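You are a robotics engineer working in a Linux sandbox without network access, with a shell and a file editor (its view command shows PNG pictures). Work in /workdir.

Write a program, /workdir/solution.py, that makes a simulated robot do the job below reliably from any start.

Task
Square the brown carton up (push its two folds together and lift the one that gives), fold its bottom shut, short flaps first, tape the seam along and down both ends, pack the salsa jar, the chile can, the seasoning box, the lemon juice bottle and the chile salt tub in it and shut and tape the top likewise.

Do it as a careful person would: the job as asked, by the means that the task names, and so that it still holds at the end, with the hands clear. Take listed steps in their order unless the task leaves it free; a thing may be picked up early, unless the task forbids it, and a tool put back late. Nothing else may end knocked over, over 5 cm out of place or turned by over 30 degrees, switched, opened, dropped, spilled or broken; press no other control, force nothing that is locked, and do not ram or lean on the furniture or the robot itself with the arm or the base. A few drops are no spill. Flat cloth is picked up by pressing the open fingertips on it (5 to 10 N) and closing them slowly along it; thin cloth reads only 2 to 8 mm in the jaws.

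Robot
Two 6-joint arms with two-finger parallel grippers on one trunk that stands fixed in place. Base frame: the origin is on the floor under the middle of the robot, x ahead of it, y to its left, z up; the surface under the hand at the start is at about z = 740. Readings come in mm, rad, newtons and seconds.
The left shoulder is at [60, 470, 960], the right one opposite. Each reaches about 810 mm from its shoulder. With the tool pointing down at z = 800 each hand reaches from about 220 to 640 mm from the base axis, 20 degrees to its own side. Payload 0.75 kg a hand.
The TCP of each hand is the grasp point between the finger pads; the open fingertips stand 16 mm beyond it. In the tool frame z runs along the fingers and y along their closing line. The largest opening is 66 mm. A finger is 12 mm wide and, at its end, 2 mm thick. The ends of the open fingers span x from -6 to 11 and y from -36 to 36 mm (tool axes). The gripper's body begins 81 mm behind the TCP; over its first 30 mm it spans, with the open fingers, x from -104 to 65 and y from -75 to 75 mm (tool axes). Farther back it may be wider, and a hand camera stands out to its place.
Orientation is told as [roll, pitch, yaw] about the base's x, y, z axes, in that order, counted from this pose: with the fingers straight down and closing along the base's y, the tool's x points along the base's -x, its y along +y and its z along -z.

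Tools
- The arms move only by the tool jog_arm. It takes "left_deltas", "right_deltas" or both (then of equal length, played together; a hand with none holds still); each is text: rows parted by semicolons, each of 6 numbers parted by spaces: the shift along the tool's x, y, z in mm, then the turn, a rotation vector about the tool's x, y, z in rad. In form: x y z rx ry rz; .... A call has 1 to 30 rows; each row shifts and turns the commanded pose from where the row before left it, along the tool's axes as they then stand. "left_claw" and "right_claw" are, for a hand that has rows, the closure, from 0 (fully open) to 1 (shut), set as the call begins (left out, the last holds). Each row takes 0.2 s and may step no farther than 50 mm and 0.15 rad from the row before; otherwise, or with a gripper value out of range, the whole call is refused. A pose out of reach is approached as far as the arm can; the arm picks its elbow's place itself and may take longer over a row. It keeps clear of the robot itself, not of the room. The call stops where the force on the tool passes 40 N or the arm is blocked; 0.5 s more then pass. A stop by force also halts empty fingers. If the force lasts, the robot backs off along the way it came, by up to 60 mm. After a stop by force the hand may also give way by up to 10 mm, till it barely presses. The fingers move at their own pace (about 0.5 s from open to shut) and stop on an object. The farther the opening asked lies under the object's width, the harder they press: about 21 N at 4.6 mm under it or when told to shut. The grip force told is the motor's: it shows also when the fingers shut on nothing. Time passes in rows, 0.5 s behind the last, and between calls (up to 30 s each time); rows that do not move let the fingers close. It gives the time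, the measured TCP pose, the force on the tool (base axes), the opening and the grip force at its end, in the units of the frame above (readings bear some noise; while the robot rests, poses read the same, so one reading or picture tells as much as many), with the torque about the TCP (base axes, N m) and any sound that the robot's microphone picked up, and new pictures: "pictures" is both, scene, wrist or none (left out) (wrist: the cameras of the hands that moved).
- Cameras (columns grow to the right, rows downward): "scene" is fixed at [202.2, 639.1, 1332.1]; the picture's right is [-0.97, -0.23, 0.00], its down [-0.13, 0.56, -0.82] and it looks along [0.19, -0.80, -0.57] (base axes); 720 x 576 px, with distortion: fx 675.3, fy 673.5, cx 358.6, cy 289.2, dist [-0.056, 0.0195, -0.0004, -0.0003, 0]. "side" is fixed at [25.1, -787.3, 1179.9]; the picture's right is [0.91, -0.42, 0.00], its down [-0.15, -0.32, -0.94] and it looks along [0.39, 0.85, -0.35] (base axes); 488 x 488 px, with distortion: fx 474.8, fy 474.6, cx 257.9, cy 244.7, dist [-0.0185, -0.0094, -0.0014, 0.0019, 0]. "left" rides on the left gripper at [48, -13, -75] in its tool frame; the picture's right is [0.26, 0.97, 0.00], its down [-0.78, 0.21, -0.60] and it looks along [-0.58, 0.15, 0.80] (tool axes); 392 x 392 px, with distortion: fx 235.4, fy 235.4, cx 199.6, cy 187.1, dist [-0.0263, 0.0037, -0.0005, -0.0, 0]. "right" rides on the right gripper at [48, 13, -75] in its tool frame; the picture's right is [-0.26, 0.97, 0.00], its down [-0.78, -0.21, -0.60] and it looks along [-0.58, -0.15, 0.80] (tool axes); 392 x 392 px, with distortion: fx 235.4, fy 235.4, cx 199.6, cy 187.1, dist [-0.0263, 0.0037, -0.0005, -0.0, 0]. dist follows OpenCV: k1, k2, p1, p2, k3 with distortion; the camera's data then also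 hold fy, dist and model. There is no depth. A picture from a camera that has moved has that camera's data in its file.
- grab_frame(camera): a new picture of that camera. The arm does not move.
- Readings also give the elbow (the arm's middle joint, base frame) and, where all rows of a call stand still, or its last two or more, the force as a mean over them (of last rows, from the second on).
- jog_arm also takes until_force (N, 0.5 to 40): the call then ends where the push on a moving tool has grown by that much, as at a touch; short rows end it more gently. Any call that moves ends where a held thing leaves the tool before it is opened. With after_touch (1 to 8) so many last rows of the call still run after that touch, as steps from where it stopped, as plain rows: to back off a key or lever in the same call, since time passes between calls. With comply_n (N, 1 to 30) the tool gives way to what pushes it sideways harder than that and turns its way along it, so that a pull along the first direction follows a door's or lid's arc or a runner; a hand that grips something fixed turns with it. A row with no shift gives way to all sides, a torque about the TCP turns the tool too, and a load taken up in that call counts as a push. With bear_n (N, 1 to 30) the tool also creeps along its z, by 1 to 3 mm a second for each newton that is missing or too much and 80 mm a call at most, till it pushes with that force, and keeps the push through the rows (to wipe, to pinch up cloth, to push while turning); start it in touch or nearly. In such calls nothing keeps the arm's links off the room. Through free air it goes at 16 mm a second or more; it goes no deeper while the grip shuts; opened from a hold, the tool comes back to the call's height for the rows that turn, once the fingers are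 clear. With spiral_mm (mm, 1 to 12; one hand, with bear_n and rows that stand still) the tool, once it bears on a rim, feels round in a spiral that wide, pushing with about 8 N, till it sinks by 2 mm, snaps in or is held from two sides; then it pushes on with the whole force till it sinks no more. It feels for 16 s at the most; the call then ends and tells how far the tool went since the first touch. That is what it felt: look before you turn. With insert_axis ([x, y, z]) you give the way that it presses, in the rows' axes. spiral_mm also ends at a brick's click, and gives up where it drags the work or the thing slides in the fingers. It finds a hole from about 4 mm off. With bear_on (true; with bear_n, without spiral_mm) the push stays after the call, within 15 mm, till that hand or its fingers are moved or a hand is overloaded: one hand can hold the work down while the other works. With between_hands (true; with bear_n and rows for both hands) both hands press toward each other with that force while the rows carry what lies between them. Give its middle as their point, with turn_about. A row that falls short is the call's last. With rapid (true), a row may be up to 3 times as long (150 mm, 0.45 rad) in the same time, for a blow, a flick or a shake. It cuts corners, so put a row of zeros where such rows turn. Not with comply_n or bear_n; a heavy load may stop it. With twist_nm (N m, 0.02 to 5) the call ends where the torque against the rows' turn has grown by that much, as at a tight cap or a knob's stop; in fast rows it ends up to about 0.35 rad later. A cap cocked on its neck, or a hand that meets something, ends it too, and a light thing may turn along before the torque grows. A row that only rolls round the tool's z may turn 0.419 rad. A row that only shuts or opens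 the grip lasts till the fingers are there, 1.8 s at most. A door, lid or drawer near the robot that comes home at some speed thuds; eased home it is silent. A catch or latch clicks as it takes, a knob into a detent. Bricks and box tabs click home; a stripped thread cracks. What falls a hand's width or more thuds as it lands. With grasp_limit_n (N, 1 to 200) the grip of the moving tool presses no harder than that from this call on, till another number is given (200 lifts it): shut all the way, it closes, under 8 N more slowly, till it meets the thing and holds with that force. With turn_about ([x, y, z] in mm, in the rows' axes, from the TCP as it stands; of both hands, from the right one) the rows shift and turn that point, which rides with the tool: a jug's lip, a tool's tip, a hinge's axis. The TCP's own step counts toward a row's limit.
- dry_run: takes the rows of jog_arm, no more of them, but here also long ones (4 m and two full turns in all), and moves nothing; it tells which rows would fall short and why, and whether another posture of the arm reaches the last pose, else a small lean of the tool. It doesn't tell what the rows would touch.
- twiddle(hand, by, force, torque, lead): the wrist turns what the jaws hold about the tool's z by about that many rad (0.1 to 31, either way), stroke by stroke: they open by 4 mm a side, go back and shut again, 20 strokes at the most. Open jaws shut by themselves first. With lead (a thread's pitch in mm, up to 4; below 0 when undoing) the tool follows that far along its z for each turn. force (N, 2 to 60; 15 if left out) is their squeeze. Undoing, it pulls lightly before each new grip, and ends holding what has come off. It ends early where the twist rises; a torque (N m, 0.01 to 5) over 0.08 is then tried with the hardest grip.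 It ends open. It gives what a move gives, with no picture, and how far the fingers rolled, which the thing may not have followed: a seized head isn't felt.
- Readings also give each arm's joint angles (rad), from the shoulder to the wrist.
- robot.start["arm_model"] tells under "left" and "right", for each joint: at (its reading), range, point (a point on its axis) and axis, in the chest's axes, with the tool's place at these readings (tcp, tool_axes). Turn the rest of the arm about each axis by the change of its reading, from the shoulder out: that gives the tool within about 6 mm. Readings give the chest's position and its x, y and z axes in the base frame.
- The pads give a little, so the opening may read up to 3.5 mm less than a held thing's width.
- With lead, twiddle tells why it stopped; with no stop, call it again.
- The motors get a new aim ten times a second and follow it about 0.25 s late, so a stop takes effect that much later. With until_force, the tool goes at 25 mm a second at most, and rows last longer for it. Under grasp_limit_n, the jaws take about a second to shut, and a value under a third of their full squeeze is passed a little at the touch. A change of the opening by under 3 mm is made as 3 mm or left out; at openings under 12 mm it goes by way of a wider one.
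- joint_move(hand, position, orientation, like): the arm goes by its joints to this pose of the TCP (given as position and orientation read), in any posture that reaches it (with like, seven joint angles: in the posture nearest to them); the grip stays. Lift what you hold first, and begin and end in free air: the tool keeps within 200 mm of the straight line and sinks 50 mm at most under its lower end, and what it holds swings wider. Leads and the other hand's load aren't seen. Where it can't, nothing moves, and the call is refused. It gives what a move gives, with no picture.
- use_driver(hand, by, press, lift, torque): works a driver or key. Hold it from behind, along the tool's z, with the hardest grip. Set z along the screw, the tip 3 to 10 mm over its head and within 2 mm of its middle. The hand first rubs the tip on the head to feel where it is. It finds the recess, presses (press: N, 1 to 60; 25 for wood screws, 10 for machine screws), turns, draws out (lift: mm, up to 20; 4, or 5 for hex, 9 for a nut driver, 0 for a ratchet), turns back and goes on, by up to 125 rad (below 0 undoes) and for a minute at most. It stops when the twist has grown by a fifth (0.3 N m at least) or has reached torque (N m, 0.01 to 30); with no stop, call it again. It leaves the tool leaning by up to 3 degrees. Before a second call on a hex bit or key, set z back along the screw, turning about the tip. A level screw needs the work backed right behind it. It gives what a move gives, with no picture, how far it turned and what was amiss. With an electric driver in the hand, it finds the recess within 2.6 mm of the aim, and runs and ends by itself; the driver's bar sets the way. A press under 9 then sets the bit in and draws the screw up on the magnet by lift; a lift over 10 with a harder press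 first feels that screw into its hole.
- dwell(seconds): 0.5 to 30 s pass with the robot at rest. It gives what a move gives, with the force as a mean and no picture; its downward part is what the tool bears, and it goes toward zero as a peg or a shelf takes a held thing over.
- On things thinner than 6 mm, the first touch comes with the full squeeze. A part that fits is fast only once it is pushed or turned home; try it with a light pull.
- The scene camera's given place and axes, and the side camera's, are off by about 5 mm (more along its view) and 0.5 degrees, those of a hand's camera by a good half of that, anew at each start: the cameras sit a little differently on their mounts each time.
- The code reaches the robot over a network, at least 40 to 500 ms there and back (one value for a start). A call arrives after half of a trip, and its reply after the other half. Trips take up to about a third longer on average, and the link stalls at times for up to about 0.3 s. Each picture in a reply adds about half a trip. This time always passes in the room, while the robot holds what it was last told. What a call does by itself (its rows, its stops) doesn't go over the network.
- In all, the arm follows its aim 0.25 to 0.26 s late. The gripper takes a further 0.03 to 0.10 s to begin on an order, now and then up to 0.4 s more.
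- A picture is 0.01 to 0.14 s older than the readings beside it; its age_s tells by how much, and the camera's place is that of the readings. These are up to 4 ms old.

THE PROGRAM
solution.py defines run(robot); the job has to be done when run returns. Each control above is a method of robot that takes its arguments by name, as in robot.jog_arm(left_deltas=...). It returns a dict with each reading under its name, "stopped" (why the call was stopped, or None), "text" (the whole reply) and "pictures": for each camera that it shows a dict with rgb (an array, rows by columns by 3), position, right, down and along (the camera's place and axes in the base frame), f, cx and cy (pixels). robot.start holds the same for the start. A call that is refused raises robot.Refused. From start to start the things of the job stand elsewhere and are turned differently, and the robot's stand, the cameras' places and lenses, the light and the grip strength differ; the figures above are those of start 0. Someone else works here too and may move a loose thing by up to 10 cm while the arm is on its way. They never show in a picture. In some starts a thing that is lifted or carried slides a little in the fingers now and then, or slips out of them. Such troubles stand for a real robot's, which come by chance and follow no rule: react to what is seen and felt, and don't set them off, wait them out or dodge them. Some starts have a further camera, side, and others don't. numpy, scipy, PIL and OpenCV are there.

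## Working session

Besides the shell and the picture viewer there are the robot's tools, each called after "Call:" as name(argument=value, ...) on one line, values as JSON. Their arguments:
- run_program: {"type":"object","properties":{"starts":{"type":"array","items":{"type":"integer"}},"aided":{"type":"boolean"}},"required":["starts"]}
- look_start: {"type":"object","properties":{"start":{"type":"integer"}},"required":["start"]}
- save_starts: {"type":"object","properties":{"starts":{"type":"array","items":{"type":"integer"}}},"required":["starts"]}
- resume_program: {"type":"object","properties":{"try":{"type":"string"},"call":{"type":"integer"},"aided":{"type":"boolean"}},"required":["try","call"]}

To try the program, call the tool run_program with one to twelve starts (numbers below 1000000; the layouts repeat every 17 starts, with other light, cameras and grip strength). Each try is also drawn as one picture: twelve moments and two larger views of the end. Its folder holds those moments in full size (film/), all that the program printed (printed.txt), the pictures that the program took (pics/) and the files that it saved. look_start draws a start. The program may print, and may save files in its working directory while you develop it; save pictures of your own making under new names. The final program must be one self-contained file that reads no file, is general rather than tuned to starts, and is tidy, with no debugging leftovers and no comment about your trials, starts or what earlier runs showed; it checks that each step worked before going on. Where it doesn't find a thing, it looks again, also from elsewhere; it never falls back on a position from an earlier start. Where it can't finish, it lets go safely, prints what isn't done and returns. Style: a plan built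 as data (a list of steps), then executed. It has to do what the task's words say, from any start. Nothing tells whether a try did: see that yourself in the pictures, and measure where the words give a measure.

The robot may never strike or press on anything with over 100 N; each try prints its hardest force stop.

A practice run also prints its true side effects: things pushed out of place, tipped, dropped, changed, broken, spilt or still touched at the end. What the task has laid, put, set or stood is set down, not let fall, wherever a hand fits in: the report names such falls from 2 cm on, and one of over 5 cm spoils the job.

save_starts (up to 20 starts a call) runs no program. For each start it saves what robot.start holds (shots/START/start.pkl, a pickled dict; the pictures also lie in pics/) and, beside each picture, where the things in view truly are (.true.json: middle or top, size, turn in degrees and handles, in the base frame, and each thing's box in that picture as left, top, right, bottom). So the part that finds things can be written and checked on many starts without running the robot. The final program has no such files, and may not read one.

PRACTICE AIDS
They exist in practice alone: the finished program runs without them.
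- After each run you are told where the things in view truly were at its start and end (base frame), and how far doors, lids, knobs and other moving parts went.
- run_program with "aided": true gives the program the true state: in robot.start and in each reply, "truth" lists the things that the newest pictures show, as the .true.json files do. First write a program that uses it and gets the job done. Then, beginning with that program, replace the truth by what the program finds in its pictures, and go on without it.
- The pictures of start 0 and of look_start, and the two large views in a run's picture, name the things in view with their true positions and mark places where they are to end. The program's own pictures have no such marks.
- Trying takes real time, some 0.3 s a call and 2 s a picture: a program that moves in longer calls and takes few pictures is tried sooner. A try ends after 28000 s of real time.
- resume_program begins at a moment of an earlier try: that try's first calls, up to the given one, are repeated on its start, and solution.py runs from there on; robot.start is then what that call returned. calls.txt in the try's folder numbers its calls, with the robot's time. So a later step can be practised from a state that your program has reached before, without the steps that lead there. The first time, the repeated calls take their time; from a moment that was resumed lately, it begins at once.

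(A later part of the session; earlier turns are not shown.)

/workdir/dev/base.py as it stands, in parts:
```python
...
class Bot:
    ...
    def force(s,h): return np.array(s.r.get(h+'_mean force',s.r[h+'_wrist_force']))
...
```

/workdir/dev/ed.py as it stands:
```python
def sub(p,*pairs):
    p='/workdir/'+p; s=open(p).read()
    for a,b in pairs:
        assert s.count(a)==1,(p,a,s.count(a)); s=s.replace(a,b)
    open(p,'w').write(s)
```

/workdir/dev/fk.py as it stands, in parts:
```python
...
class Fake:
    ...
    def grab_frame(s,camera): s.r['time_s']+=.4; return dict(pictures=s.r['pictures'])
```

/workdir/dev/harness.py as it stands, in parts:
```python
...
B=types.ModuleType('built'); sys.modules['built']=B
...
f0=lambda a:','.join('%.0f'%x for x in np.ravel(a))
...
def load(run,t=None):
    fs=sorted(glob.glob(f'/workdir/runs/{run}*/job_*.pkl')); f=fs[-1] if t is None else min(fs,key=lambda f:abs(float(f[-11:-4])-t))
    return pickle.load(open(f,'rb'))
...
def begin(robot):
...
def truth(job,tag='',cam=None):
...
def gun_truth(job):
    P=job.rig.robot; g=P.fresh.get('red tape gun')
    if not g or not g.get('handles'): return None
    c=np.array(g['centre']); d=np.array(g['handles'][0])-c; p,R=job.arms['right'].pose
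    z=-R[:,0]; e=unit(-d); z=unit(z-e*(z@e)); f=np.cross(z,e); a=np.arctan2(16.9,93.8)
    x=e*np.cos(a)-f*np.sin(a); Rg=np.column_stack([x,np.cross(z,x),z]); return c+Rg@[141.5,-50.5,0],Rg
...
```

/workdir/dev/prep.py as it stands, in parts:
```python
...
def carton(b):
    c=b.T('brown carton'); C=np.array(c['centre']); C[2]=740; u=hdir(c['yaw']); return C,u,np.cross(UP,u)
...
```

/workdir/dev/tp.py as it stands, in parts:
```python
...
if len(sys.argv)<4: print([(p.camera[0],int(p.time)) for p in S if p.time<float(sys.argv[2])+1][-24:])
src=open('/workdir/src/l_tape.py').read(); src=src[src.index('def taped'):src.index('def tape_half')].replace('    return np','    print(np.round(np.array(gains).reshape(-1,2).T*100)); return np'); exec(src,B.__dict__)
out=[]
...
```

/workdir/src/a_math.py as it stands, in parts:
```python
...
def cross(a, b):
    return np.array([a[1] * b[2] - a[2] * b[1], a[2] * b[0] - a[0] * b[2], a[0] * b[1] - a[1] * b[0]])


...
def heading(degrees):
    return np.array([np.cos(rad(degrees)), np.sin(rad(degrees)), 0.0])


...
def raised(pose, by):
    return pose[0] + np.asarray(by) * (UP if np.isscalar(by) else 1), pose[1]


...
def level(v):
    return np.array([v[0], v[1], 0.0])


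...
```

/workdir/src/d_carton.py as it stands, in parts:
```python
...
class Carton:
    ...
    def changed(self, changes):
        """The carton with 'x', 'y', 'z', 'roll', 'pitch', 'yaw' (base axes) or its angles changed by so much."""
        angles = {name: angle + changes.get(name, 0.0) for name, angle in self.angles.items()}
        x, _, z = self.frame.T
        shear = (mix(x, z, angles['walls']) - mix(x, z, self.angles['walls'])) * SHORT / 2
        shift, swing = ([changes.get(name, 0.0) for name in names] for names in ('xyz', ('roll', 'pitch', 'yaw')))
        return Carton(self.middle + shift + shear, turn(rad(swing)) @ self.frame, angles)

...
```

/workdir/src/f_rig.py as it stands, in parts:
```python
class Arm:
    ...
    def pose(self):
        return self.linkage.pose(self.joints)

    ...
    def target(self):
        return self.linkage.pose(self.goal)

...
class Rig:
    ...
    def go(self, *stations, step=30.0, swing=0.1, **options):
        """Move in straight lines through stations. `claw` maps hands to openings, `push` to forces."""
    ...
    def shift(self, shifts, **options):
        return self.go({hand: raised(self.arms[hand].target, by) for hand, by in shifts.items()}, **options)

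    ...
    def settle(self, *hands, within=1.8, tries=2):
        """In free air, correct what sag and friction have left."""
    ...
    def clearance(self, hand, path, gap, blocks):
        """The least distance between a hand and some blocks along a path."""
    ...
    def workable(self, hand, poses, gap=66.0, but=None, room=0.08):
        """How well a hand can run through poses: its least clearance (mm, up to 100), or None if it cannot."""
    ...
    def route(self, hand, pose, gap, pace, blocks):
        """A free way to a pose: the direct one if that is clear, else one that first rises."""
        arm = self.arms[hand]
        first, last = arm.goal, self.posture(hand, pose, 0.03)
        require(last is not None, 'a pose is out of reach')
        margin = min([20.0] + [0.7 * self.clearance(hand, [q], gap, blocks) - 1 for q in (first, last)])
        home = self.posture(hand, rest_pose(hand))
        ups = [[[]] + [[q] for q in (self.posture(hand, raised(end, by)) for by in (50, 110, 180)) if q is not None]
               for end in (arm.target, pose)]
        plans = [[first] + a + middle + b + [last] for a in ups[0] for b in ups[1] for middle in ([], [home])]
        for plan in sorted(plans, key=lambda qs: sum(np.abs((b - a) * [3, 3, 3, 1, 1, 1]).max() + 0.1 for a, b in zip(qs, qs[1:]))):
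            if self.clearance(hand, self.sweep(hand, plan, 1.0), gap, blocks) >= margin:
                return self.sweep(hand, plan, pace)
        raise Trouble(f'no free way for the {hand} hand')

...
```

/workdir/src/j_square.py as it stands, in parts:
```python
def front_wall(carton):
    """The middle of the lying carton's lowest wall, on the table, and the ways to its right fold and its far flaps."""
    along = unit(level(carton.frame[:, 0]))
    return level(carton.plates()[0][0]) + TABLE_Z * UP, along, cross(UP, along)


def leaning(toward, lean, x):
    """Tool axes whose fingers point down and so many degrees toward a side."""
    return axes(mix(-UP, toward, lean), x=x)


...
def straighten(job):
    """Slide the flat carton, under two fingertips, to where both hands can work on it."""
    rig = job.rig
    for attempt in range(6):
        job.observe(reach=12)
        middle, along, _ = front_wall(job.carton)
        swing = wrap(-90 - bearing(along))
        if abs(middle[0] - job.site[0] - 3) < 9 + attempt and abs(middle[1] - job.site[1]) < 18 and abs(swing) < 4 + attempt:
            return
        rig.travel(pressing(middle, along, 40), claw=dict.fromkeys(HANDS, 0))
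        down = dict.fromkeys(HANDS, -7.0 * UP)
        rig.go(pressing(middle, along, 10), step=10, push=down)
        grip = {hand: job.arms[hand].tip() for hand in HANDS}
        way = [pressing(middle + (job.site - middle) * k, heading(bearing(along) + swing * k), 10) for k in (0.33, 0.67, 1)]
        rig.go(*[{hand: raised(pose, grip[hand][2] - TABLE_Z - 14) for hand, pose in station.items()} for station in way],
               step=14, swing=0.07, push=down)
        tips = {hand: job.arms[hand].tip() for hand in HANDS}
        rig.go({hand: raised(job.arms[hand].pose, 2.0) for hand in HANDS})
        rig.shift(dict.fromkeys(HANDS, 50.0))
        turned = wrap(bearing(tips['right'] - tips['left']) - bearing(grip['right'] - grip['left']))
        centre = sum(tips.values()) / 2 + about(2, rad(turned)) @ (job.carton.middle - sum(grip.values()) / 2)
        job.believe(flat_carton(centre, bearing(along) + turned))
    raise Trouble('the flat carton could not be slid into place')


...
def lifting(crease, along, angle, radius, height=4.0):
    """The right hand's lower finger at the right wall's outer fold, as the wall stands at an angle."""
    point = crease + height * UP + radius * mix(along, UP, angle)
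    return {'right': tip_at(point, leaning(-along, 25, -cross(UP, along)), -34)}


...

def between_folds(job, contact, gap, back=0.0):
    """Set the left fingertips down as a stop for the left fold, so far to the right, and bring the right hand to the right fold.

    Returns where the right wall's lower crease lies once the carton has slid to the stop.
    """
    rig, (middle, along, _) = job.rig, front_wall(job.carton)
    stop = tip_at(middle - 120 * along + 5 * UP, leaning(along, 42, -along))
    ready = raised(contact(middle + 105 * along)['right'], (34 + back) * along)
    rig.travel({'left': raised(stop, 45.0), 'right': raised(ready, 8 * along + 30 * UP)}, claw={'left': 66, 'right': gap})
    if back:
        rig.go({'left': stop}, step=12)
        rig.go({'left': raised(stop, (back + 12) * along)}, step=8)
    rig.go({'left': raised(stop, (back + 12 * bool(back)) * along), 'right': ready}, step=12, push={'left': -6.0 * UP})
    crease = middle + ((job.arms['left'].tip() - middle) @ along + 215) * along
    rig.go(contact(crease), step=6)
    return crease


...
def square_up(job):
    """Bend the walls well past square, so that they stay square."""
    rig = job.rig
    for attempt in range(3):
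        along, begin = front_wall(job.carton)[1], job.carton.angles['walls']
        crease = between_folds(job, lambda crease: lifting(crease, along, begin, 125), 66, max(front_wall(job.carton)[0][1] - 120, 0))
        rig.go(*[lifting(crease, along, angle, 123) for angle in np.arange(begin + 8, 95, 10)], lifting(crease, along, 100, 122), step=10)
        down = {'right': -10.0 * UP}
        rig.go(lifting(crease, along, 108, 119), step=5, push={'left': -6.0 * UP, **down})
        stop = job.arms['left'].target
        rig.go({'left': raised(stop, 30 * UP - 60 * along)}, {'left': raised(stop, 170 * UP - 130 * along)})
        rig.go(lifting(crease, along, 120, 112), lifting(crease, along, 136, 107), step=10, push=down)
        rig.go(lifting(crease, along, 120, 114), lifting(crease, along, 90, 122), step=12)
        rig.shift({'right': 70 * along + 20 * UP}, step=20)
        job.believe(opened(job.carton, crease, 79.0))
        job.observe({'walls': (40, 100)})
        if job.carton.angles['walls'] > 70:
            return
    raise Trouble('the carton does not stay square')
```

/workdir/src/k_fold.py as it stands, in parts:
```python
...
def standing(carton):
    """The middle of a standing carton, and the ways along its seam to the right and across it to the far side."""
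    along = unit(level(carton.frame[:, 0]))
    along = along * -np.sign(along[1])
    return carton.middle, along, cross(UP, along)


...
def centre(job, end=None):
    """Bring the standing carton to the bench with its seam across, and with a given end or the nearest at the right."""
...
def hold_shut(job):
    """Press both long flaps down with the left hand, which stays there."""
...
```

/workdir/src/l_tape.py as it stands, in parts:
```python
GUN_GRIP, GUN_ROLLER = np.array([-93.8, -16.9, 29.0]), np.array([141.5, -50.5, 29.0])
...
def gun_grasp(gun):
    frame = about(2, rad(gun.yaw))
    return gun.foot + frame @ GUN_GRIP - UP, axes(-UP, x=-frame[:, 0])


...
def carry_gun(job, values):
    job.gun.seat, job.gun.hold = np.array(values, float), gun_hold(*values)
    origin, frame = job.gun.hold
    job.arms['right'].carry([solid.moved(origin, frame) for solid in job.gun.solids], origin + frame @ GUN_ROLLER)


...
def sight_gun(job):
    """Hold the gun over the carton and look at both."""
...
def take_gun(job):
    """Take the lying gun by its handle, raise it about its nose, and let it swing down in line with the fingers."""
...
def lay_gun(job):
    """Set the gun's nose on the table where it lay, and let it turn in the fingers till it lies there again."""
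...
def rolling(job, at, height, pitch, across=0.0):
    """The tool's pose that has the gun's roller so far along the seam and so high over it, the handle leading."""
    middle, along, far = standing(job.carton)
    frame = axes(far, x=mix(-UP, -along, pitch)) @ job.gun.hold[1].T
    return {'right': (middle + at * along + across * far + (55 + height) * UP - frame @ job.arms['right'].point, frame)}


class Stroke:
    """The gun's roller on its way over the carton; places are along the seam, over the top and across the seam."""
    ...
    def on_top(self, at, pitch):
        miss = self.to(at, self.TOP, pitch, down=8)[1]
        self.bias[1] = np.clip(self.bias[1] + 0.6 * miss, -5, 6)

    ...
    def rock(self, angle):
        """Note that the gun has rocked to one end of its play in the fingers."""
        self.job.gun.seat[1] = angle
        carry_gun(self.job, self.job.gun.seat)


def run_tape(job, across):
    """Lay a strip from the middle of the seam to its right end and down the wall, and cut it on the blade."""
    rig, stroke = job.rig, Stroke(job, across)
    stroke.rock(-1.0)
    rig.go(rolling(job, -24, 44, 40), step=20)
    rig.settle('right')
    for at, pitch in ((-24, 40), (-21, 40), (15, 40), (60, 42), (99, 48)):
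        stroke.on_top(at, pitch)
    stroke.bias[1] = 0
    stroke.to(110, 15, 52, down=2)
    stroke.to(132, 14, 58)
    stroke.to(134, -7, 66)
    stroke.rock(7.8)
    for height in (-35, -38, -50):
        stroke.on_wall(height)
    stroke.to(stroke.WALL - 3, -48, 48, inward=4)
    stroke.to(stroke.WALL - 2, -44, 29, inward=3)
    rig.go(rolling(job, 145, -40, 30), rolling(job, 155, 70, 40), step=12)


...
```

```bash
cd /workdir && cat > /tmp/e.py <<'EOF'
exec(open('/workdir/dev/ed.py').read())
sub('src/j_square.py',
('''leaning(-along, 25, -cross(UP, along)), -34)}''','''leaning(-along, 25 + max(angle - 100, 0) / 2, -cross(UP, along)), -34)}'''),
('''def between_folds(job, contact, gap, back=0.0):
    """Set the left fingertips down as a stop for the left fold, so far to the right, and bring the right hand to the right fold.
''','''def between_folds(job, contact, gap):
    """Set the left fingertips down as a stop for the left fold, and bring the right hand to the right fold.
'''),
('(34 + back) * along','34 * along'),
('''    if back:
        rig.go({'left': stop}, step=12)
        rig.go({'left': raised(stop, (back + 12) * along)}, step=8)
    rig.go({'left': raised(stop, (back + 12 * bool(back)) * along), 'right': ready}''','''    rig.go({'left': stop, 'right': ready}'''),
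(''', 66, max(front_wall(job.carton)[0][1] - 120, 0))''',''', 66)'''),
('''               step=14, swing=0.07, push=down)
''','''               step=14, swing=0.07, push=down)
        rig.shift({hand: 0.8 * level(arm.target[0] - arm.pose[0]) for hand, arm in job.arms.items()}, step=8, push=down)
'''))
sub('src/f_rig.py',
('''        margin = min([20.0] + [0.7 * self.clearance(hand, [q], gap, blocks) - 1 for q in (first, last)])
''','''        ends = self.clearance(hand, [first, last], gap, blocks)
        margin = min(20.0, 0.7 * ends - 1, ends - 4)
'''))
sub('src/l_tape.py',('''    return gun.foot + frame @ GUN_GRIP - UP,''','''    return gun.foot + frame @ GUN_GRIP + 6 * UP,'''))
EOF
python3 /tmp/e.py; cat dev/st.py; cat src/g_things.py | head -60
```

```text
"""sounds and roller path in tape strokes: python3 dev/st.py RUN JOBTIME T0 T1"""
exec(open('/workdir/dev/fk.py').read())
run=sys.argv[1]; job,k,T=load(run,float(sys.argv[2])); L=pickle.load(open(glob.glob(f'/workdir/runs/{run}*/log.pkl')[0],'rb'))
M,u,v=B.standing(job.carton); a=job.arms['right']; print('seat',job.gun.seat)
for n,kw,r in L:
    if 'right_deltas' in kw and float(sys.argv[3])<=r['time_s']<=float(sys.argv[4]):
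        a.note(r); p,R=a.pose; o=''
        for rock in (-1,7.8):
            s=job.gun.seat.copy(); s[1]=rock; O,F=B.gun_hold(*s); d=p+R@(O+F@B.GUN_ROLLER)-M; o+=f" {f0([d@u,d[2]-55,d@v])}"
        print(f"{r['time_s']:.1f}",o,'F',f0([a.force@u,a.force[2]]),'g%.1f'%a.gap,r.get('heard',''),[k for k in r if 'sound' in k])
def lathe(*rings, at=(0.0, 0.0)):
    """Points on rings, each given by its radius and height."""
    return np.array([[*at, z] + radius * heading(angle) for radius, z in rings for angle in range(0, 360, 15)])


class Thing:
    """A loose thing: coloured convex parts, from the lowest up, blocks to keep clear of, and the width, depth and force of its grip."""

    def __init__(self, name, parts, solids, grip, period=0, mark=0):
        self.name, self.parts, self.solids, self.period, self.mark = name, parts, solids, period, mark
        self.grip, self.depth, self.squeeze = grip
        self.height = max(solid.middle[2] + solid.half[2] for solid in solids)
        self.foot, self.yaw = None, 0.0

    def blocks(self, foot=None, yaw=None):
        foot, frame = self.foot if foot is None else foot, about(2, rad(self.yaw if yaw is None else yaw))
        return [solid.moved(foot, frame) for solid in self.solids]

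    def match(self, views, foot, yaw, reach, step):
        """The best place within reach of a guess, how well the colours fit there (up to 1) and how much was seen."""
        offsets = np.arange(-reach, reach + 0.01, step)
        shifts = np.stack(np.meshgrid(offsets, offsets, [0.0], indexing='ij'), -1)[:, :, 0]
        parts = [foot + points @ about(2, rad(yaw)).T for _, points in self.parts]
        middle, total, seen = np.vstack(parts).mean(0), np.zeros(shifts.shape[:2]), 0.0
        for picture, pose, evidence in views:
            pixels, depth = picture.project(np.vstack(parts), pose)
            if depth.min() < 70 or not picture.shows(pixels, depth, 0).any():
                continue
            moves = picture.project(middle + shifts, pose)[0] - picture.project(middle, pose)[0]
            pad = int(min(np.abs(moves).max(), 150)) + 2
            low = np.maximum(np.floor(pixels.min(0)).astype(int) - 1, -pad)
            size = np.minimum(np.ceil(pixels.max(0)).astype(int) + 2, picture.size + pad) - low
            labels = np.zeros(size[::-1] * 2, np.uint8)
            for k, points in enumerate(parts):
                outline = np.rint(((picture.project(points, pose)[0] - low) * 2 + 0.5) * 16).astype(np.int32)
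                cv2.fillConvexPoly(labels, cv2.convexHull(outline), k + 1, shift=4)
            weight, fits = depth.mean() / picture.focal[0], 0
            for k, colour in ((k, colour) for k, (colour, _) in enumerate(self.parts) if colour):
                mask = cv2.resize((labels == k + 1).astype(np.float32), None, fx=0.5, fy=0.5, interpolation=cv2.INTER_AREA)
                fits = fits + cv2.matchTemplate(cut(evidence[colour], low - pad, size + 2 * pad), mask, cv2.TM_CCORR)
                seen += weight * (mask * cut(evidence['open'], low, size)).sum()
            total += weight * picture.sample(fits, moves + pad)
        best = np.unravel_index(total.argmax(), total.shape)
        return foot + shifts[best], total[best] / (seen + 250), seen

    def refine(self, views, foot, yaw, swing):
        """Place, yaw and score near a guess."""
        for reach, step, turns in ((30, 2.0, np.arange(-swing, swing + 1, 15)), (8, 1.0, (-8, -4, 0, 4, 8)), (3, 0.5, (-2, -1, 0, 1, 2))):
            found = [(*self.match(views, foot, yaw + by, reach, step), yaw + by) for by in (turns if self.period else [0])]
            foot, score, _, yaw = max(found, key=lambda one: one[1])
            if score < 0.15:
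                break
        return foot, yaw, score

    def guesses(self, views, floor):
        """Places where the colour of the marking part shows."""
        (colour, points), places = self.parts[self.mark], []
        middle = (points.min(0) + points.max(0)) / 2
        for picture, pose, evidence in views:
            mask = cv2.morphologyEx((evidence[colour] > 0.5).astype(np.uint8), cv2.MORPH_CLOSE, np.ones((5, 5), np.uint8))
```

```bash
cd /workdir && cat dev/fk.py; cat > /tmp/r.py <<'EOF'
exec(open('/workdir/dev/fk.py').read())
for run,t in (('104_start0',316),('101_start7',1e4)):
    job,k,T=load(run,t); print(run,k,job.carton.middle)
    B.carry_gun(job,B.GUN_SEAT); rig=job.rig
    for dx in (-25,0,25):
      for dy in (-55,0,55):
        c=job.carton; job.carton=c.changed({'x':312+dx-c.middle[0],'y':dy-c.middle[1]})
        o=[]
        for pitch in (66,75,85,95,105):
            w=[B.rolling(job,*a)['right'] for a in ((99,12,48),(134,-7,pitch),(113,-50,pitch),(119,-44,29))]
            o.append(rig.workable('right',w,20,but=('carton','red tape gun','tape gun'),room=0.05))
        print(dx,dy,[None if x is None else round(x) for x in o]); job.carton=c
EOF
timeout 200 python3 /tmp/r.py; timeout 100 python3 dev/st.py 104_start0 316 330 385
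```

```text
"""kinematic stand-in for checking reach and routes"""
import sys; sys.path.insert(0,'/workdir/dev')
from harness import *
class Fake:
    fake=1
    class Refused(Exception): pass
    def __init__(s,n,job=None):
        s.start=pickle.load(open(f'/workdir/shots/{n%17}/start.pkl','rb')); s.r=dict(s.start); s.K={h:Linkage(h,s.start) for h in HANDS}
        s.q={h:np.array(s.r[h+'_joint angles'])[Linkage.JOINTS] for h in HANDS}; s.sag=np.array([0,-15,-7,0,0,0])/1e3
        if job:
            s.job=job; s.q={h:a.read for h,a in job[0].arms.items()}
            for h,a in job[0].arms.items(): s.r[h+'_joint angles']=list(np.insert(a.read,2,0)); s.r[h+'_finger_gap']=a.gap; a.told=a.read+s.sag
            s.start=dict(s.r)
    def jog_arm(s,**k):
        for h in HANDS:
            if h+'_deltas' in k:
                q=s.q[h]+s.sag; P=s.K[h].pose(q); rows=k[h+'_deltas'].split(';'); m=3 if k.get('rapid') else 1
                for row in rows:
                    v=np.array(row.split(),float); assert norm(v[:3])<=50*m and norm(v[3:])<=.15*m; P=shifted(P,v); q=s.K[h].nearest(P,q)
                s.q[h]=q-s.sag; s.r[h+'_joint angles']=list(np.insert(s.q[h],2,0))
                if h+'_claw' in k: s.r[h+'_finger_gap']=66*(1-k[h+'_claw'])
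        s.r['time_s']+=.2*len(rows)+.7; return dict(s.r)
    def joint_move(s,**k): return dict(s.r)
    def dwell(s,seconds): s.r['time_s']+=seconds; return dict(s.r)
    def grab_frame(s,camera): s.r['time_s']+=.4; return dict(pictures=s.r['pictures'])
104_start0 11 [296.  -35.5 863.5]
-25 -55 [86, 86, 67, 40, -6]
-25 0 [86, 86, 67, 35, -6]
-25 55 [86, 86, 67, 35, -6]
0 -55 [100, 97, 92, 53, -6]
0 0 [100, 97, 90, 53, -6]
0 55 [100, 97, 90, 53, -6]
25 -55 [100, 97, 93, 53, -6]
25 0 [100, 97, 93, 53, -6]
25 55 [100, 97, 93, 53, -6]
101_start7 25 [312.   0. 797.]
-25 -55 [35, 31, 26, -14, None]
-25 0 [-13, -14, -15, -15, None]
-25 55 [-15, -15, -16, -17, None]
0 -55 [35, 31, 26, -14, None]
0 0 [-2, -2, -4, -14, None]
0 55 [-24, -25, -26, -26, None]
25 -55 [35, 31, 26, -14, None]
25 0 [2, -1, -4, -14, None]
25 55 [-22, -23, -23, -23, None]Traceback (most recent call last):
  File "/workdir/dev/st.py", line 4, in <module>
    M,u,v=B.standing(job.carton); a=job.arms['right']; print('seat',job.gun.seat)
                                                                    ^^^^^^^^^^^^
AttributeError: 'Thing' object has no attribute 'seat'
```

```bash
cd /workdir && cat > solution.py <<'EOF'
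import sys; sys.path.insert(0,'/workdir/dev')
from harness import *
def st(job):
    P=job.rig.robot; heard=[w for w in ('snap','rip') if w in str(P.last.get('heard',''))]; heard=str(P.last.get('heard',''))[:22]
    P.grab_frame(camera='scene'); G=gun_truth(job); T=P.T; a=job.arms['right']; p,R=a.pose
    Mt=(np.array(T['brown carton']['centre'])+T['brown carton back wall']['centre'])/2; ut=heading(T['brown carton']['yaw']); ut*=-np.sign(ut[1])
    M,u,v=B.standing(job.carton); d=p+R@a.point-M; s=f"b {f0([d@u,d[2]-55])}"
    if G: d=G[0]-Mt; s+=f" T {f0([d@ut,d[2]-55,d@cross(UP,ut)])} n{np.degrees(np.arctan2(G[1][:,0]@-ut,-G[1][2,0])):.0f}"
    return s+f" F{f0([a.force@u,a.force[2]])} {heard}"
def run(robot):
    job,k=begin(robot); rig=job.rig
    to=B.Stroke.to
    def t(s,*a,**kw):
        r=to(s,*a,**kw); print('  ',f0(a),f0(list(kw.values())),st(job)); return r
    B.Stroke.to=t
    B.centre(job); B.take_gun(job); B.sight_gun(job); print(job.gun.seat); B.hold_shut(job)
    def wall(s,h,pitch,f=8):
        miss=s.to(s.WALL-8,h,pitch,inward=f)[0]-8; s.bias[0]=np.clip(s.bias[0]+.8*miss,-12,10)
    for var in 'ACBAC':
        print(var); s=B.Stroke(job,0); s.rock(-1.0)
        rig.go(B.rolling(job,30,44,40),step=20); rig.settle('right')
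        for at,pitch in ((30,40),(60,42),(99,48)): s.on_top(at,pitch)
        s.bias[1]=0
        s.to(110,15,52,down=2)
        if var=='A':
            s.to(132,14,58); s.to(134,-7,66); s.rock(7.8)
            for h in (-35,-38,-50): wall(s,h,66)
        if var=='C':
            s.to(132,14,58); s.to(134,-7,66); s.rock(7.8)
            s.to(121,-30,66,inward=1); s.to(121,-14,66,inward=1)
            for h in (-14,-25,-50): wall(s,h,66)
        if var=='B':
            s.to(130,14,72); s.to(132,0,85); s.rock(3.0)
            for h,p in ((-20,85),(-25,85)): wall(s,h,p)
            s.rock(7.8); wall(s,-50,66)
        s.to(s.WALL-3,-48,48,inward=4); s.to(s.WALL-2,-44,29,inward=3)
        rig.go(B.rolling(job,145,-40,30),B.rolling(job,155,70,40),step=12)
    rig.shift({'left':60.0}); B.lay_gun(job); truth(job,'','scene')
EOF
sed -n 188,192p runs/104_start0/calls.txt | cut -c1-150
```

```text
188 312.0 s jog_arm
189 314.1 s jog_arm
190 316.1 s jog_arm
191 316.3 s grab_frame
192 316.6 s grab_frame
```

Call:
resume_program(try="104_start0", call=190, aided=true)

```text
start 0: the program ran to its end; ended at 546 s after 161 calls; force stops 0; side effects: kit salsa is still touched; kit chiles is still touched; kit mix is still touched; kit juice is still touched; picture: runs/105_start0/film.png
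truly, at the start (base frame, mm): brown carton middle [344.0, -85.0, 742.0], turned -122.0 degrees; salsa jar middle [342.0, 190.0, 778.0], turned 100.0 degrees; brown carton inside top [304.0, -60.0, 813.0], turned -122.0 degrees; chile can middle [251.0, 164.0, 770.0], turned -148.0 degrees; seasoning box middle [386.0, 105.0, 779.0], turned 142.0 degrees; lemon juice bottle middle [493.0, 44.0, 782.0], turned 34.0 degrees; chile salt tub middle [582.0, -267.0, 781.0], turned -111.0 degrees; brown carton back top flap middle [346.0, -251.0, 751.0], turned to 0.0 degrees (shut 90.0, open 0.0); brown carton back wall middle [271.0, -204.0, 751.0], turned to 178.0 degrees (shut 90.0, open 0.0); brown carton right top flap middle [324.0, -279.0, 744.0], turned to -0.0 degrees (shut 90.0, open 0.0); brown carton front top flap middle [420.0, -132.0, 742.0], turned to 0.0 degrees (shut 90.0, open 0.0); brown carton right wall middle [252.0, -234.0, 744.0], turned to 2.0 degrees (shut 90.0, open 0.0); red tape gun middle [356.0, -383.0, 769.0], turned 5.0 degrees; brown carton left top flap middle [435.0, -100.0, 748.0], turned to 0.0 degrees (shut 90.0, open 0.0); brown carton left wall middle [363.0, -55.0, 748.0], turned to 2.0 degrees (shut 90.0, open 0.0); brown carton back bottom flap middle [195.0, -157.0, 751.0], turned to 0.0 degrees (shut 90.0, open 0.0)
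truly, at the end (base frame, mm): brown carton middle [226.0, -13.0, 864.0], turned -91.0 degrees; salsa jar middle [105.0, 300.0, 871.0], turned -20.0 degrees; brown carton inside top [298.0, -15.0, 911.0], turned -91.0 degrees; chile can middle [103.0, 195.0, 863.0], turned -178.0 degrees; seasoning box middle [16.0, 196.0, 872.0], turned 112.0 degrees; lemon juice bottle middle [-74.0, 194.0, 875.0], turned -146.0 degrees; chile salt tub middle [582.0, -267.0, 781.0], turned -111.0 degrees; brown carton left bottom flap middle [299.0, 55.0, 913.0], turned to 90.0 degrees (shut 90.0, open 0.0); brown carton front bottom flap middle [262.0, -14.0, 917.0], turned to 90.3 degrees (shut 90.0, open 0.0); brown carton back bottom flap middle [334.0, -19.0, 917.0], turned to 90.3 degrees (shut 90.0, open 0.0); brown carton left wall middle [301.0, 90.0, 864.0], turned to 88.9 degrees (shut 90.0, open 0.0); red tape gun middle [362.0, -382.0, 769.0], turned 4.0 degrees; brown carton back wall middle [370.0, -20.0, 864.0], turned to 91.1 degrees (shut 90.0, open 0.0); brown carton right bottom flap middle [297.0, -88.0, 913.0], turned to 90.0 degrees (shut 90.0, open 0.0); brown carton left top flap middle [301.0, 90.0, 779.0], turned to 0.2 degrees (shut 90.0, open 0.0); brown carton right wall middle [295.0, -123.0, 864.0], turned to 88.9 degrees (shut 90.0, open 0.0)
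truly, parts that move: brown carton back top flap turns from 90 (shut) to 0 (open) degrees: 0 at the start, -0.6 to 1.5 on the way, -0 at the end; brown carton back wall turns from 90 (shut) to 0 (open) degrees: 178 at the start, 45 to 178 on the way, 91.1 at the end; brown carton right top flap turns from 90 (shut) to 0 (open) degrees: -0 at the start, -0 to -0 on the way, 0 at the end; brown carton front top flap turns from 90 (shut) to 0 (open) degrees: 0 at the start, -1 to 2.5 on the way, -0.5 at the end; brown carton right wall turns from 90 (shut) to 0 (open) degrees: 2 at the start, 2 to 135 on the way, 88.9 at the end; brown carton left top flap turns from 90 (shut) to 0 (open) degrees: 0 at the start, 0 to 0.6 on the way, 0.2 at the end; brown carton left wall turns from 90 (shut) to 0 (open) degrees: 2 at the start, 2 to 135 on the way, 88.9 at the end; brown carton back bottom flap turns from 90 (shut) to 0 (open) degrees: 0 at the start, -11.7 to 90.3 on the way, 90.3 at the end
T 127,-50,-9 n28 F8,-11 snap
C
   30,12,40 8 b 31,12 T 30,11,-5 n41 F-2,8 rip
   60,12,42 8 b 62,7 T 55,12,-7 n45 F-5,4 rip
   99,12,48 8 b 105,4 T 94,12,-7 n51 F-3,3 rip, rip
   110,15,52 2 b 116,9 T 129,-5,-4 n47 F-3,-2 
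   132,14,58  b 136,10 T 150,-8,-4 n53 F-1,-0 
   134,-7,66  b 138,-11 T 149,-31,-4 n61 F-1,-1 
   121,-30,66 1 b 126,-36 T 121,-33,-5 n67 F2,-0 
   121,-14,66 1 b 125,-18 T 122,-17,-6 n66 F0,-10 
   113,-14,66 8 b 121,-20 T 121,-23,-4 n65 F15,-4 rip
   113,-25,66 8 b 120,-30 T 120,-34,-4 n65 F9,2 
   113,-50,66 8 b 119,-56 T 120,-60,-6 n65 F10,1 rip
   118,-48,48 4 b 119,-49 T 121,-53,-11 n48 F3,-10 
   119,-44,29 3 b 124,-47 T 127,-50,-12 n28 F8,-10 snap
B
   30,12,40 8 b 30,13 T 30,12,-6 n41 F-2,10 rip
   60,12,42 8 b 62,8 T 57,12,-6 n44 F-5,5 rip
   99,12,48 8 b 105,6 T 97,12,-7 n51 F-3,3 rip
   110,15,52 2 b 116,10 T 134,-8,-5 n46 F-3,-2 
   130,14,72  b 133,9 T 145,-14,-5 n66 F-1,-1 
   132,0,85  b 135,-8 T 142,-33,-5 n79 F0,-1 
   113,-20,85 8 b 116,-30 T 120,-49,-8 n80 F9,2 rip
   113,-25,85 8 b 115,-35 T 121,-56,-4 n79 F12,2 
   113,-50,66 8 b 116,-55 T 120,-62,-1 n64 F11,-8 
   118,-48,48 4 b 115,-47 T 120,-53,-14 n47 F3,-8 
   119,-44,29 3 b 119,-45 T 126,-51,-13 n28 F9,-10 snap
A
   30,12,40 8 b 30,11 T 29,12,-9 n42 F-2,9 rip
   60,12,42 8 b 60,6 T 53,11,-10 n45 F-5,4 rip
   99,12,48 8 b 103,3 T 93,12,-9 n52 F-3,4 rip
   110,15,52 2 b 116,8 T 135,-11,-9 n45 F-2,-2 
   132,14,58  b 134,9 T 155,-14,-8 n51 F-1,-2 
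   134,-7,66  b 136,-14 T 153,-38,-12 n59 F-0,-2 
   113,-35,66 8 b 118,-44 T 120,-49,-13 n64 F10,2 rip
   113,-38,66 8 b 117,-48 T 121,-54,-11 n64 F11,1 
   113,-50,66 8 b 117,-59 T 120,-65,-8 n64 F11,1 
   118,-48,48 4 b 116,-51 T 121,-58,-12 n47 F4,-8 
   119,-44,29 3 b 119,-45 T 126,-50,-10 n28 F11,-8 snap
C
   30,12,40 8 b 33,13 T 35,12,-9 n41 F-1,8 rip
   60,12,42 8 b 64,8 T 61,12,-12 n44 F-5,3 rip
   99,12,48 8 b 105,5 T 98,11,-10 n50 F-2,3 rip, rip
   110,15,52 2 b 117,8 T 140,-13,-13 n44 F-2,-3 
   132,14,58  b 136,10 T 158,-14,-12 n50 F-1,-1 
   134,-7,66  b 138,-12 T 159,-41,-12 n58 F-2,-1 
   121,-30,66 1 b 124,-36 T 120,-32,-13 n67 F2,0 
   121,-14,66 1 b 124,-18 T 120,-15,-11 n67 F1,-10 
   113,-14,66 8 b 120,-20 T 120,-21,-9 n65 F14,-3 rip
   113,-25,66 8 b 119,-30 T 120,-33,-9 n65 F10,2 
   113,-50,66 8 b 118,-55 T 120,-60,-12 n65 F9,2 rip
   118,-48,48 4 b 117,-47 T 121,-53,-18 n48 F3,-9 
   119,-44,29 3 b 123,-46 T 127,-49,-16 n28 F9,-11 snap
 t=545 C 226,-13,864 y-91 t90 a=89 BB=90 FB=90 LB=90 RB=90
```

```bash
cd /workdir && head -32 runs/105_start0/printed.txt
```

```text
state 104_start0/job_00316.1.npy 0.0
[-8.   2.8 11.3  1.1 -4.9  1.8]
A
   30,12,40 8 b 33,12 T 31,12,-2 n41 F-2,9 rip
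   60,12,42 8 b 64,7 T 54,12,-4 n45 F-4,5 rip
   99,12,48 8 b 104,3 T 94,11,-2 n51 F-3,4 rip
   110,15,52 2 b 116,10 T 135,-9,-1 n46 F-2,-2 
   132,14,58  b 137,9 T 154,-12,-0 n51 F-1,-1 
   134,-7,66  b 138,-12 T 151,-35,-2 n60 F-1,-1 
   113,-35,66 8 b 121,-44 T 121,-49,-2 n64 F10,2 rip
   113,-38,66 8 b 120,-46 T 120,-50,-1 n65 F10,1 
   113,-50,66 8 b 119,-56 T 120,-62,-4 n65 F10,1 
   118,-48,48 4 b 118,-48 T 121,-54,-6 n47 F3,-8 
   119,-44,29 3 b 122,-46 T 127,-50,-9 n28 F8,-11 snap
C
   30,12,40 8 b 31,12 T 30,11,-5 n41 F-2,8 rip
   60,12,42 8 b 62,7 T 55,12,-7 n45 F-5,4 rip
   99,12,48 8 b 105,4 T 94,12,-7 n51 F-3,3 rip, rip
   110,15,52 2 b 116,9 T 129,-5,-4 n47 F-3,-2 
   132,14,58  b 136,10 T 150,-8,-4 n53 F-1,-0 
   134,-7,66  b 138,-11 T 149,-31,-4 n61 F-1,-1 
   121,-30,66 1 b 126,-36 T 121,-33,-5 n67 F2,-0 
   121,-14,66 1 b 125,-18 T 122,-17,-6 n66 F0,-10 
   113,-14,66 8 b 121,-20 T 121,-23,-4 n65 F15,-4 rip
   113,-25,66 8 b 120,-30 T 120,-34,-4 n65 F9,2 
   113,-50,66 8 b 119,-56 T 120,-60,-6 n65 F10,1 rip
   118,-48,48 4 b 119,-49 T 121,-53,-11 n48 F3,-10 
   119,-44,29 3 b 124,-47 T 127,-50,-12 n28 F8,-10 snap
B
   30,12,40 8 b 30,13 T 30,12,-6 n41 F-2,10 rip
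   60,12,42 8 b 62,8 T 57,12,-6 n44 F-5,5 rip
   99,12,48 8 b 105,6 T 97,12,-7 n51 F-3,3 rip
```

```bash
cd /workdir
cat > /tmp/e.py <<'EOF'
exec(open('/workdir/dev/ed.py').read())
sub('src/l_tape.py',
('''(60, 42), (99, 48)):
        stroke.on_top(at, pitch)
    stroke.bias[1] = 0
    stroke.to(110, 15, 52, down=2)
    stroke.to(132, 14, 58)
    stroke.to(134, -7, 66)
    stroke.rock(7.8)
    for height in (-35, -38, -50):
''','''(60, 42), (100, 44)):
        stroke.on_top(at, pitch)
    stroke.bias[1] = 0
    stroke.rock(7.8)
    for at, height, pitch in ((98, 14, 48), (130, 12, 60), (130, -14, 66)):
        stroke.to(at, height, pitch)
    for height in (-16, -22, -50):
'''))
s=open('solution.py').read()
s=s[:s.index('    def wall(')]+'''    for n in range(2): print(n); B.run_tape(job,0)
    rig.shift({'left':60.0}); B.lay_gun(job); truth(job,'','scene')
'''
open('solution.py','w').write(s); open('dev/exp_corner.py','w').write(s)
EOF
python3 /tmp/e.py
```

```text
(no output)
```

Call:
resume_program(try="104_start0", call=190, aided=true)

```text
start 0: the program crashed; ended at 342 s after 16 calls; force stops 0; side effects: kit gun is still touched; kit salsa is still touched; kit chiles is still touched; kit mix is still touched; kit juice is still touched; picture: runs/106_start0/film.png
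truly, at the start (base frame, mm): brown carton middle [344.0, -85.0, 742.0], turned -122.0 degrees; salsa jar middle [342.0, 190.0, 778.0], turned 100.0 degrees; brown carton inside top [304.0, -60.0, 813.0], turned -122.0 degrees; chile can middle [251.0, 164.0, 770.0], turned -148.0 degrees; seasoning box middle [386.0, 105.0, 779.0], turned 142.0 degrees; lemon juice bottle middle [493.0, 44.0, 782.0], turned 34.0 degrees; chile salt tub middle [582.0, -267.0, 781.0], turned -111.0 degrees; brown carton back top flap middle [346.0, -251.0, 751.0], turned to 0.0 degrees (shut 90.0, open 0.0); brown carton back wall middle [271.0, -204.0, 751.0], turned to 178.0 degrees (shut 90.0, open 0.0); brown carton right top flap middle [324.0, -279.0, 744.0], turned to -0.0 degrees (shut 90.0, open 0.0); brown carton front top flap middle [420.0, -132.0, 742.0], turned to 0.0 degrees (shut 90.0, open 0.0); brown carton right wall middle [252.0, -234.0, 744.0], turned to 2.0 degrees (shut 90.0, open 0.0); red tape gun middle [356.0, -383.0, 769.0], turned 5.0 degrees; brown carton left top flap middle [435.0, -100.0, 748.0], turned to 0.0 degrees (shut 90.0, open 0.0); brown carton left wall middle [363.0, -55.0, 748.0], turned to 2.0 degrees (shut 90.0, open 0.0); brown carton back bottom flap middle [195.0, -157.0, 751.0], turned to 0.0 degrees (shut 90.0, open 0.0)
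truly, at the end (base frame, mm): brown carton middle [223.0, -13.0, 864.0], turned -93.0 degrees; salsa jar middle [105.0, 300.0, 871.0], turned -20.0 degrees; brown carton inside top [295.0, -16.0, 911.0], turned -93.0 degrees; chile can middle [103.0, 195.0, 863.0], turned -178.0 degrees; seasoning box middle [16.0, 196.0, 872.0], turned 112.0 degrees; lemon juice bottle middle [-74.0, 194.0, 875.0], turned -146.0 degrees; chile salt tub middle [582.0, -267.0, 781.0], turned -111.0 degrees; red tape gun middle [306.0, -182.0, 1120.0], turned 73.0 degrees; brown carton back bottom flap middle [342.0, -20.0, 942.0], turned to 44.9 degrees (shut 90.0, open 0.0); brown carton right bottom flap middle [292.0, -88.0, 915.0], turned to 87.2 degrees (shut 90.0, open 0.0); brown carton left bottom flap middle [298.0, 54.0, 915.0], turned to 87.1 degrees (shut 90.0, open 0.0); brown carton right wall middle [290.0, -124.0, 864.0], turned to 89.1 degrees (shut 90.0, open 0.0); brown carton front bottom flap middle [249.0, -14.0, 942.0], turned to 45.2 degrees (shut 90.0, open 0.0); brown carton left wall middle [300.0, 90.0, 864.0], turned to 89.1 degrees (shut 90.0, open 0.0); brown carton back wall middle [367.0, -21.0, 864.0], turned to 90.9 degrees (shut 90.0, open 0.0); brown carton right top flap middle [290.0, -124.0, 779.0], turned to 0.0 degrees (shut 90.0, open 0.0)
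truly, parts that move: brown carton back top flap turns from 90 (shut) to 0 (open) degrees: 0 at the start, 0 to 0 on the way, 0 at the end; brown carton back wall turns from 90 (shut) to 0 (open) degrees: 178 at the start, 90.9 to 178 on the way, 90.9 at the end; brown carton right top flap turns from 90 (shut) to 0 (open) degrees: -0 at the start, -0 to -0 on the way, 0 at the end; brown carton front top flap turns from 90 (shut) to 0 (open) degrees: 0 at the start, 0 to 1.5 on the way, 1.5 at the end; brown carton right wall turns from 90 (shut) to 0 (open) degrees: 2 at the start, 2 to 89.1 on the way, 89.1 at the end; brown carton left top flap turns from 90 (shut) to 0 (open) degrees: 0 at the start, 0 to 0.2 on the way, 0.2 at the end; brown carton left wall turns from 90 (shut) to 0 (open) degrees: 2 at the start, 2 to 89.1 on the way, 89.1 at the end; brown carton back bottom flap turns from 90 (shut) to 0 (open) degrees: 0 at the start, 0 to 45.2 on the way, 44.9 at the end
state 104_start0/job_00316.1.npy 0.0
Traceback (most recent call last):
  File "solution.py", line 16, in run
    B.centre(job); B.take_gun(job); B.sight_gun(job); print(job.gun.seat); B.hold_shut(job)
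                                    ~~~~~~~~~~~^^^^^
  File "/workdir/src/l_tape.py", line 62, in sight_gun
    require(score > 600, 'the tape gun is not in the hand')
    ~~~~~~~^^^^^^^^^^^^^^^^^^^^^^^^^^^^^^^^^^^^^^^^^^^^^^^^
  File "/workdir/src/a_math.py", line 119, in require
    raise Trouble(trouble)
built.Trouble: the tape gun is not in the hand
```

```bash
cd /workdir && ls runs/106_start0 runs/106_start0/pics; cat dev/mm.py; python3 dev/mm.py 3 392 $(ls runs/106_start0/pics/*.png | tail -3)
```

```text
runs/106_start0:
calls.txt
film
film.png
pics
printed.txt
solution.py

runs/106_start0/pics:
229_right.json
229_right.png
242_left.json
242_left.png
244_left.json
244_left.png
"""mm.py cols width file... -> /tmp/m.png"""
import sys
from PIL import Image,ImageDraw
c,w=int(sys.argv[1]),int(sys.argv[2]); I=[Image.open(f).convert('RGB') for f in sys.argv[3:]]
I=[i.resize((w,int(w*i.size[1]/i.size[0])),Image.LANCZOS) for i in I]; h=max(i.size[1] for i in I)
M=Image.new('RGB',(w*c,h*((len(I)+c-1)//c)))
for k,i in enumerate(I): ImageDraw.Draw(i).text((3,3),sys.argv[3+k].split('/')[-1],fill=(0,255,255)); M.paste(i,(w*(k%c),h*(k//c)))
M.save('/tmp/m.png')
```

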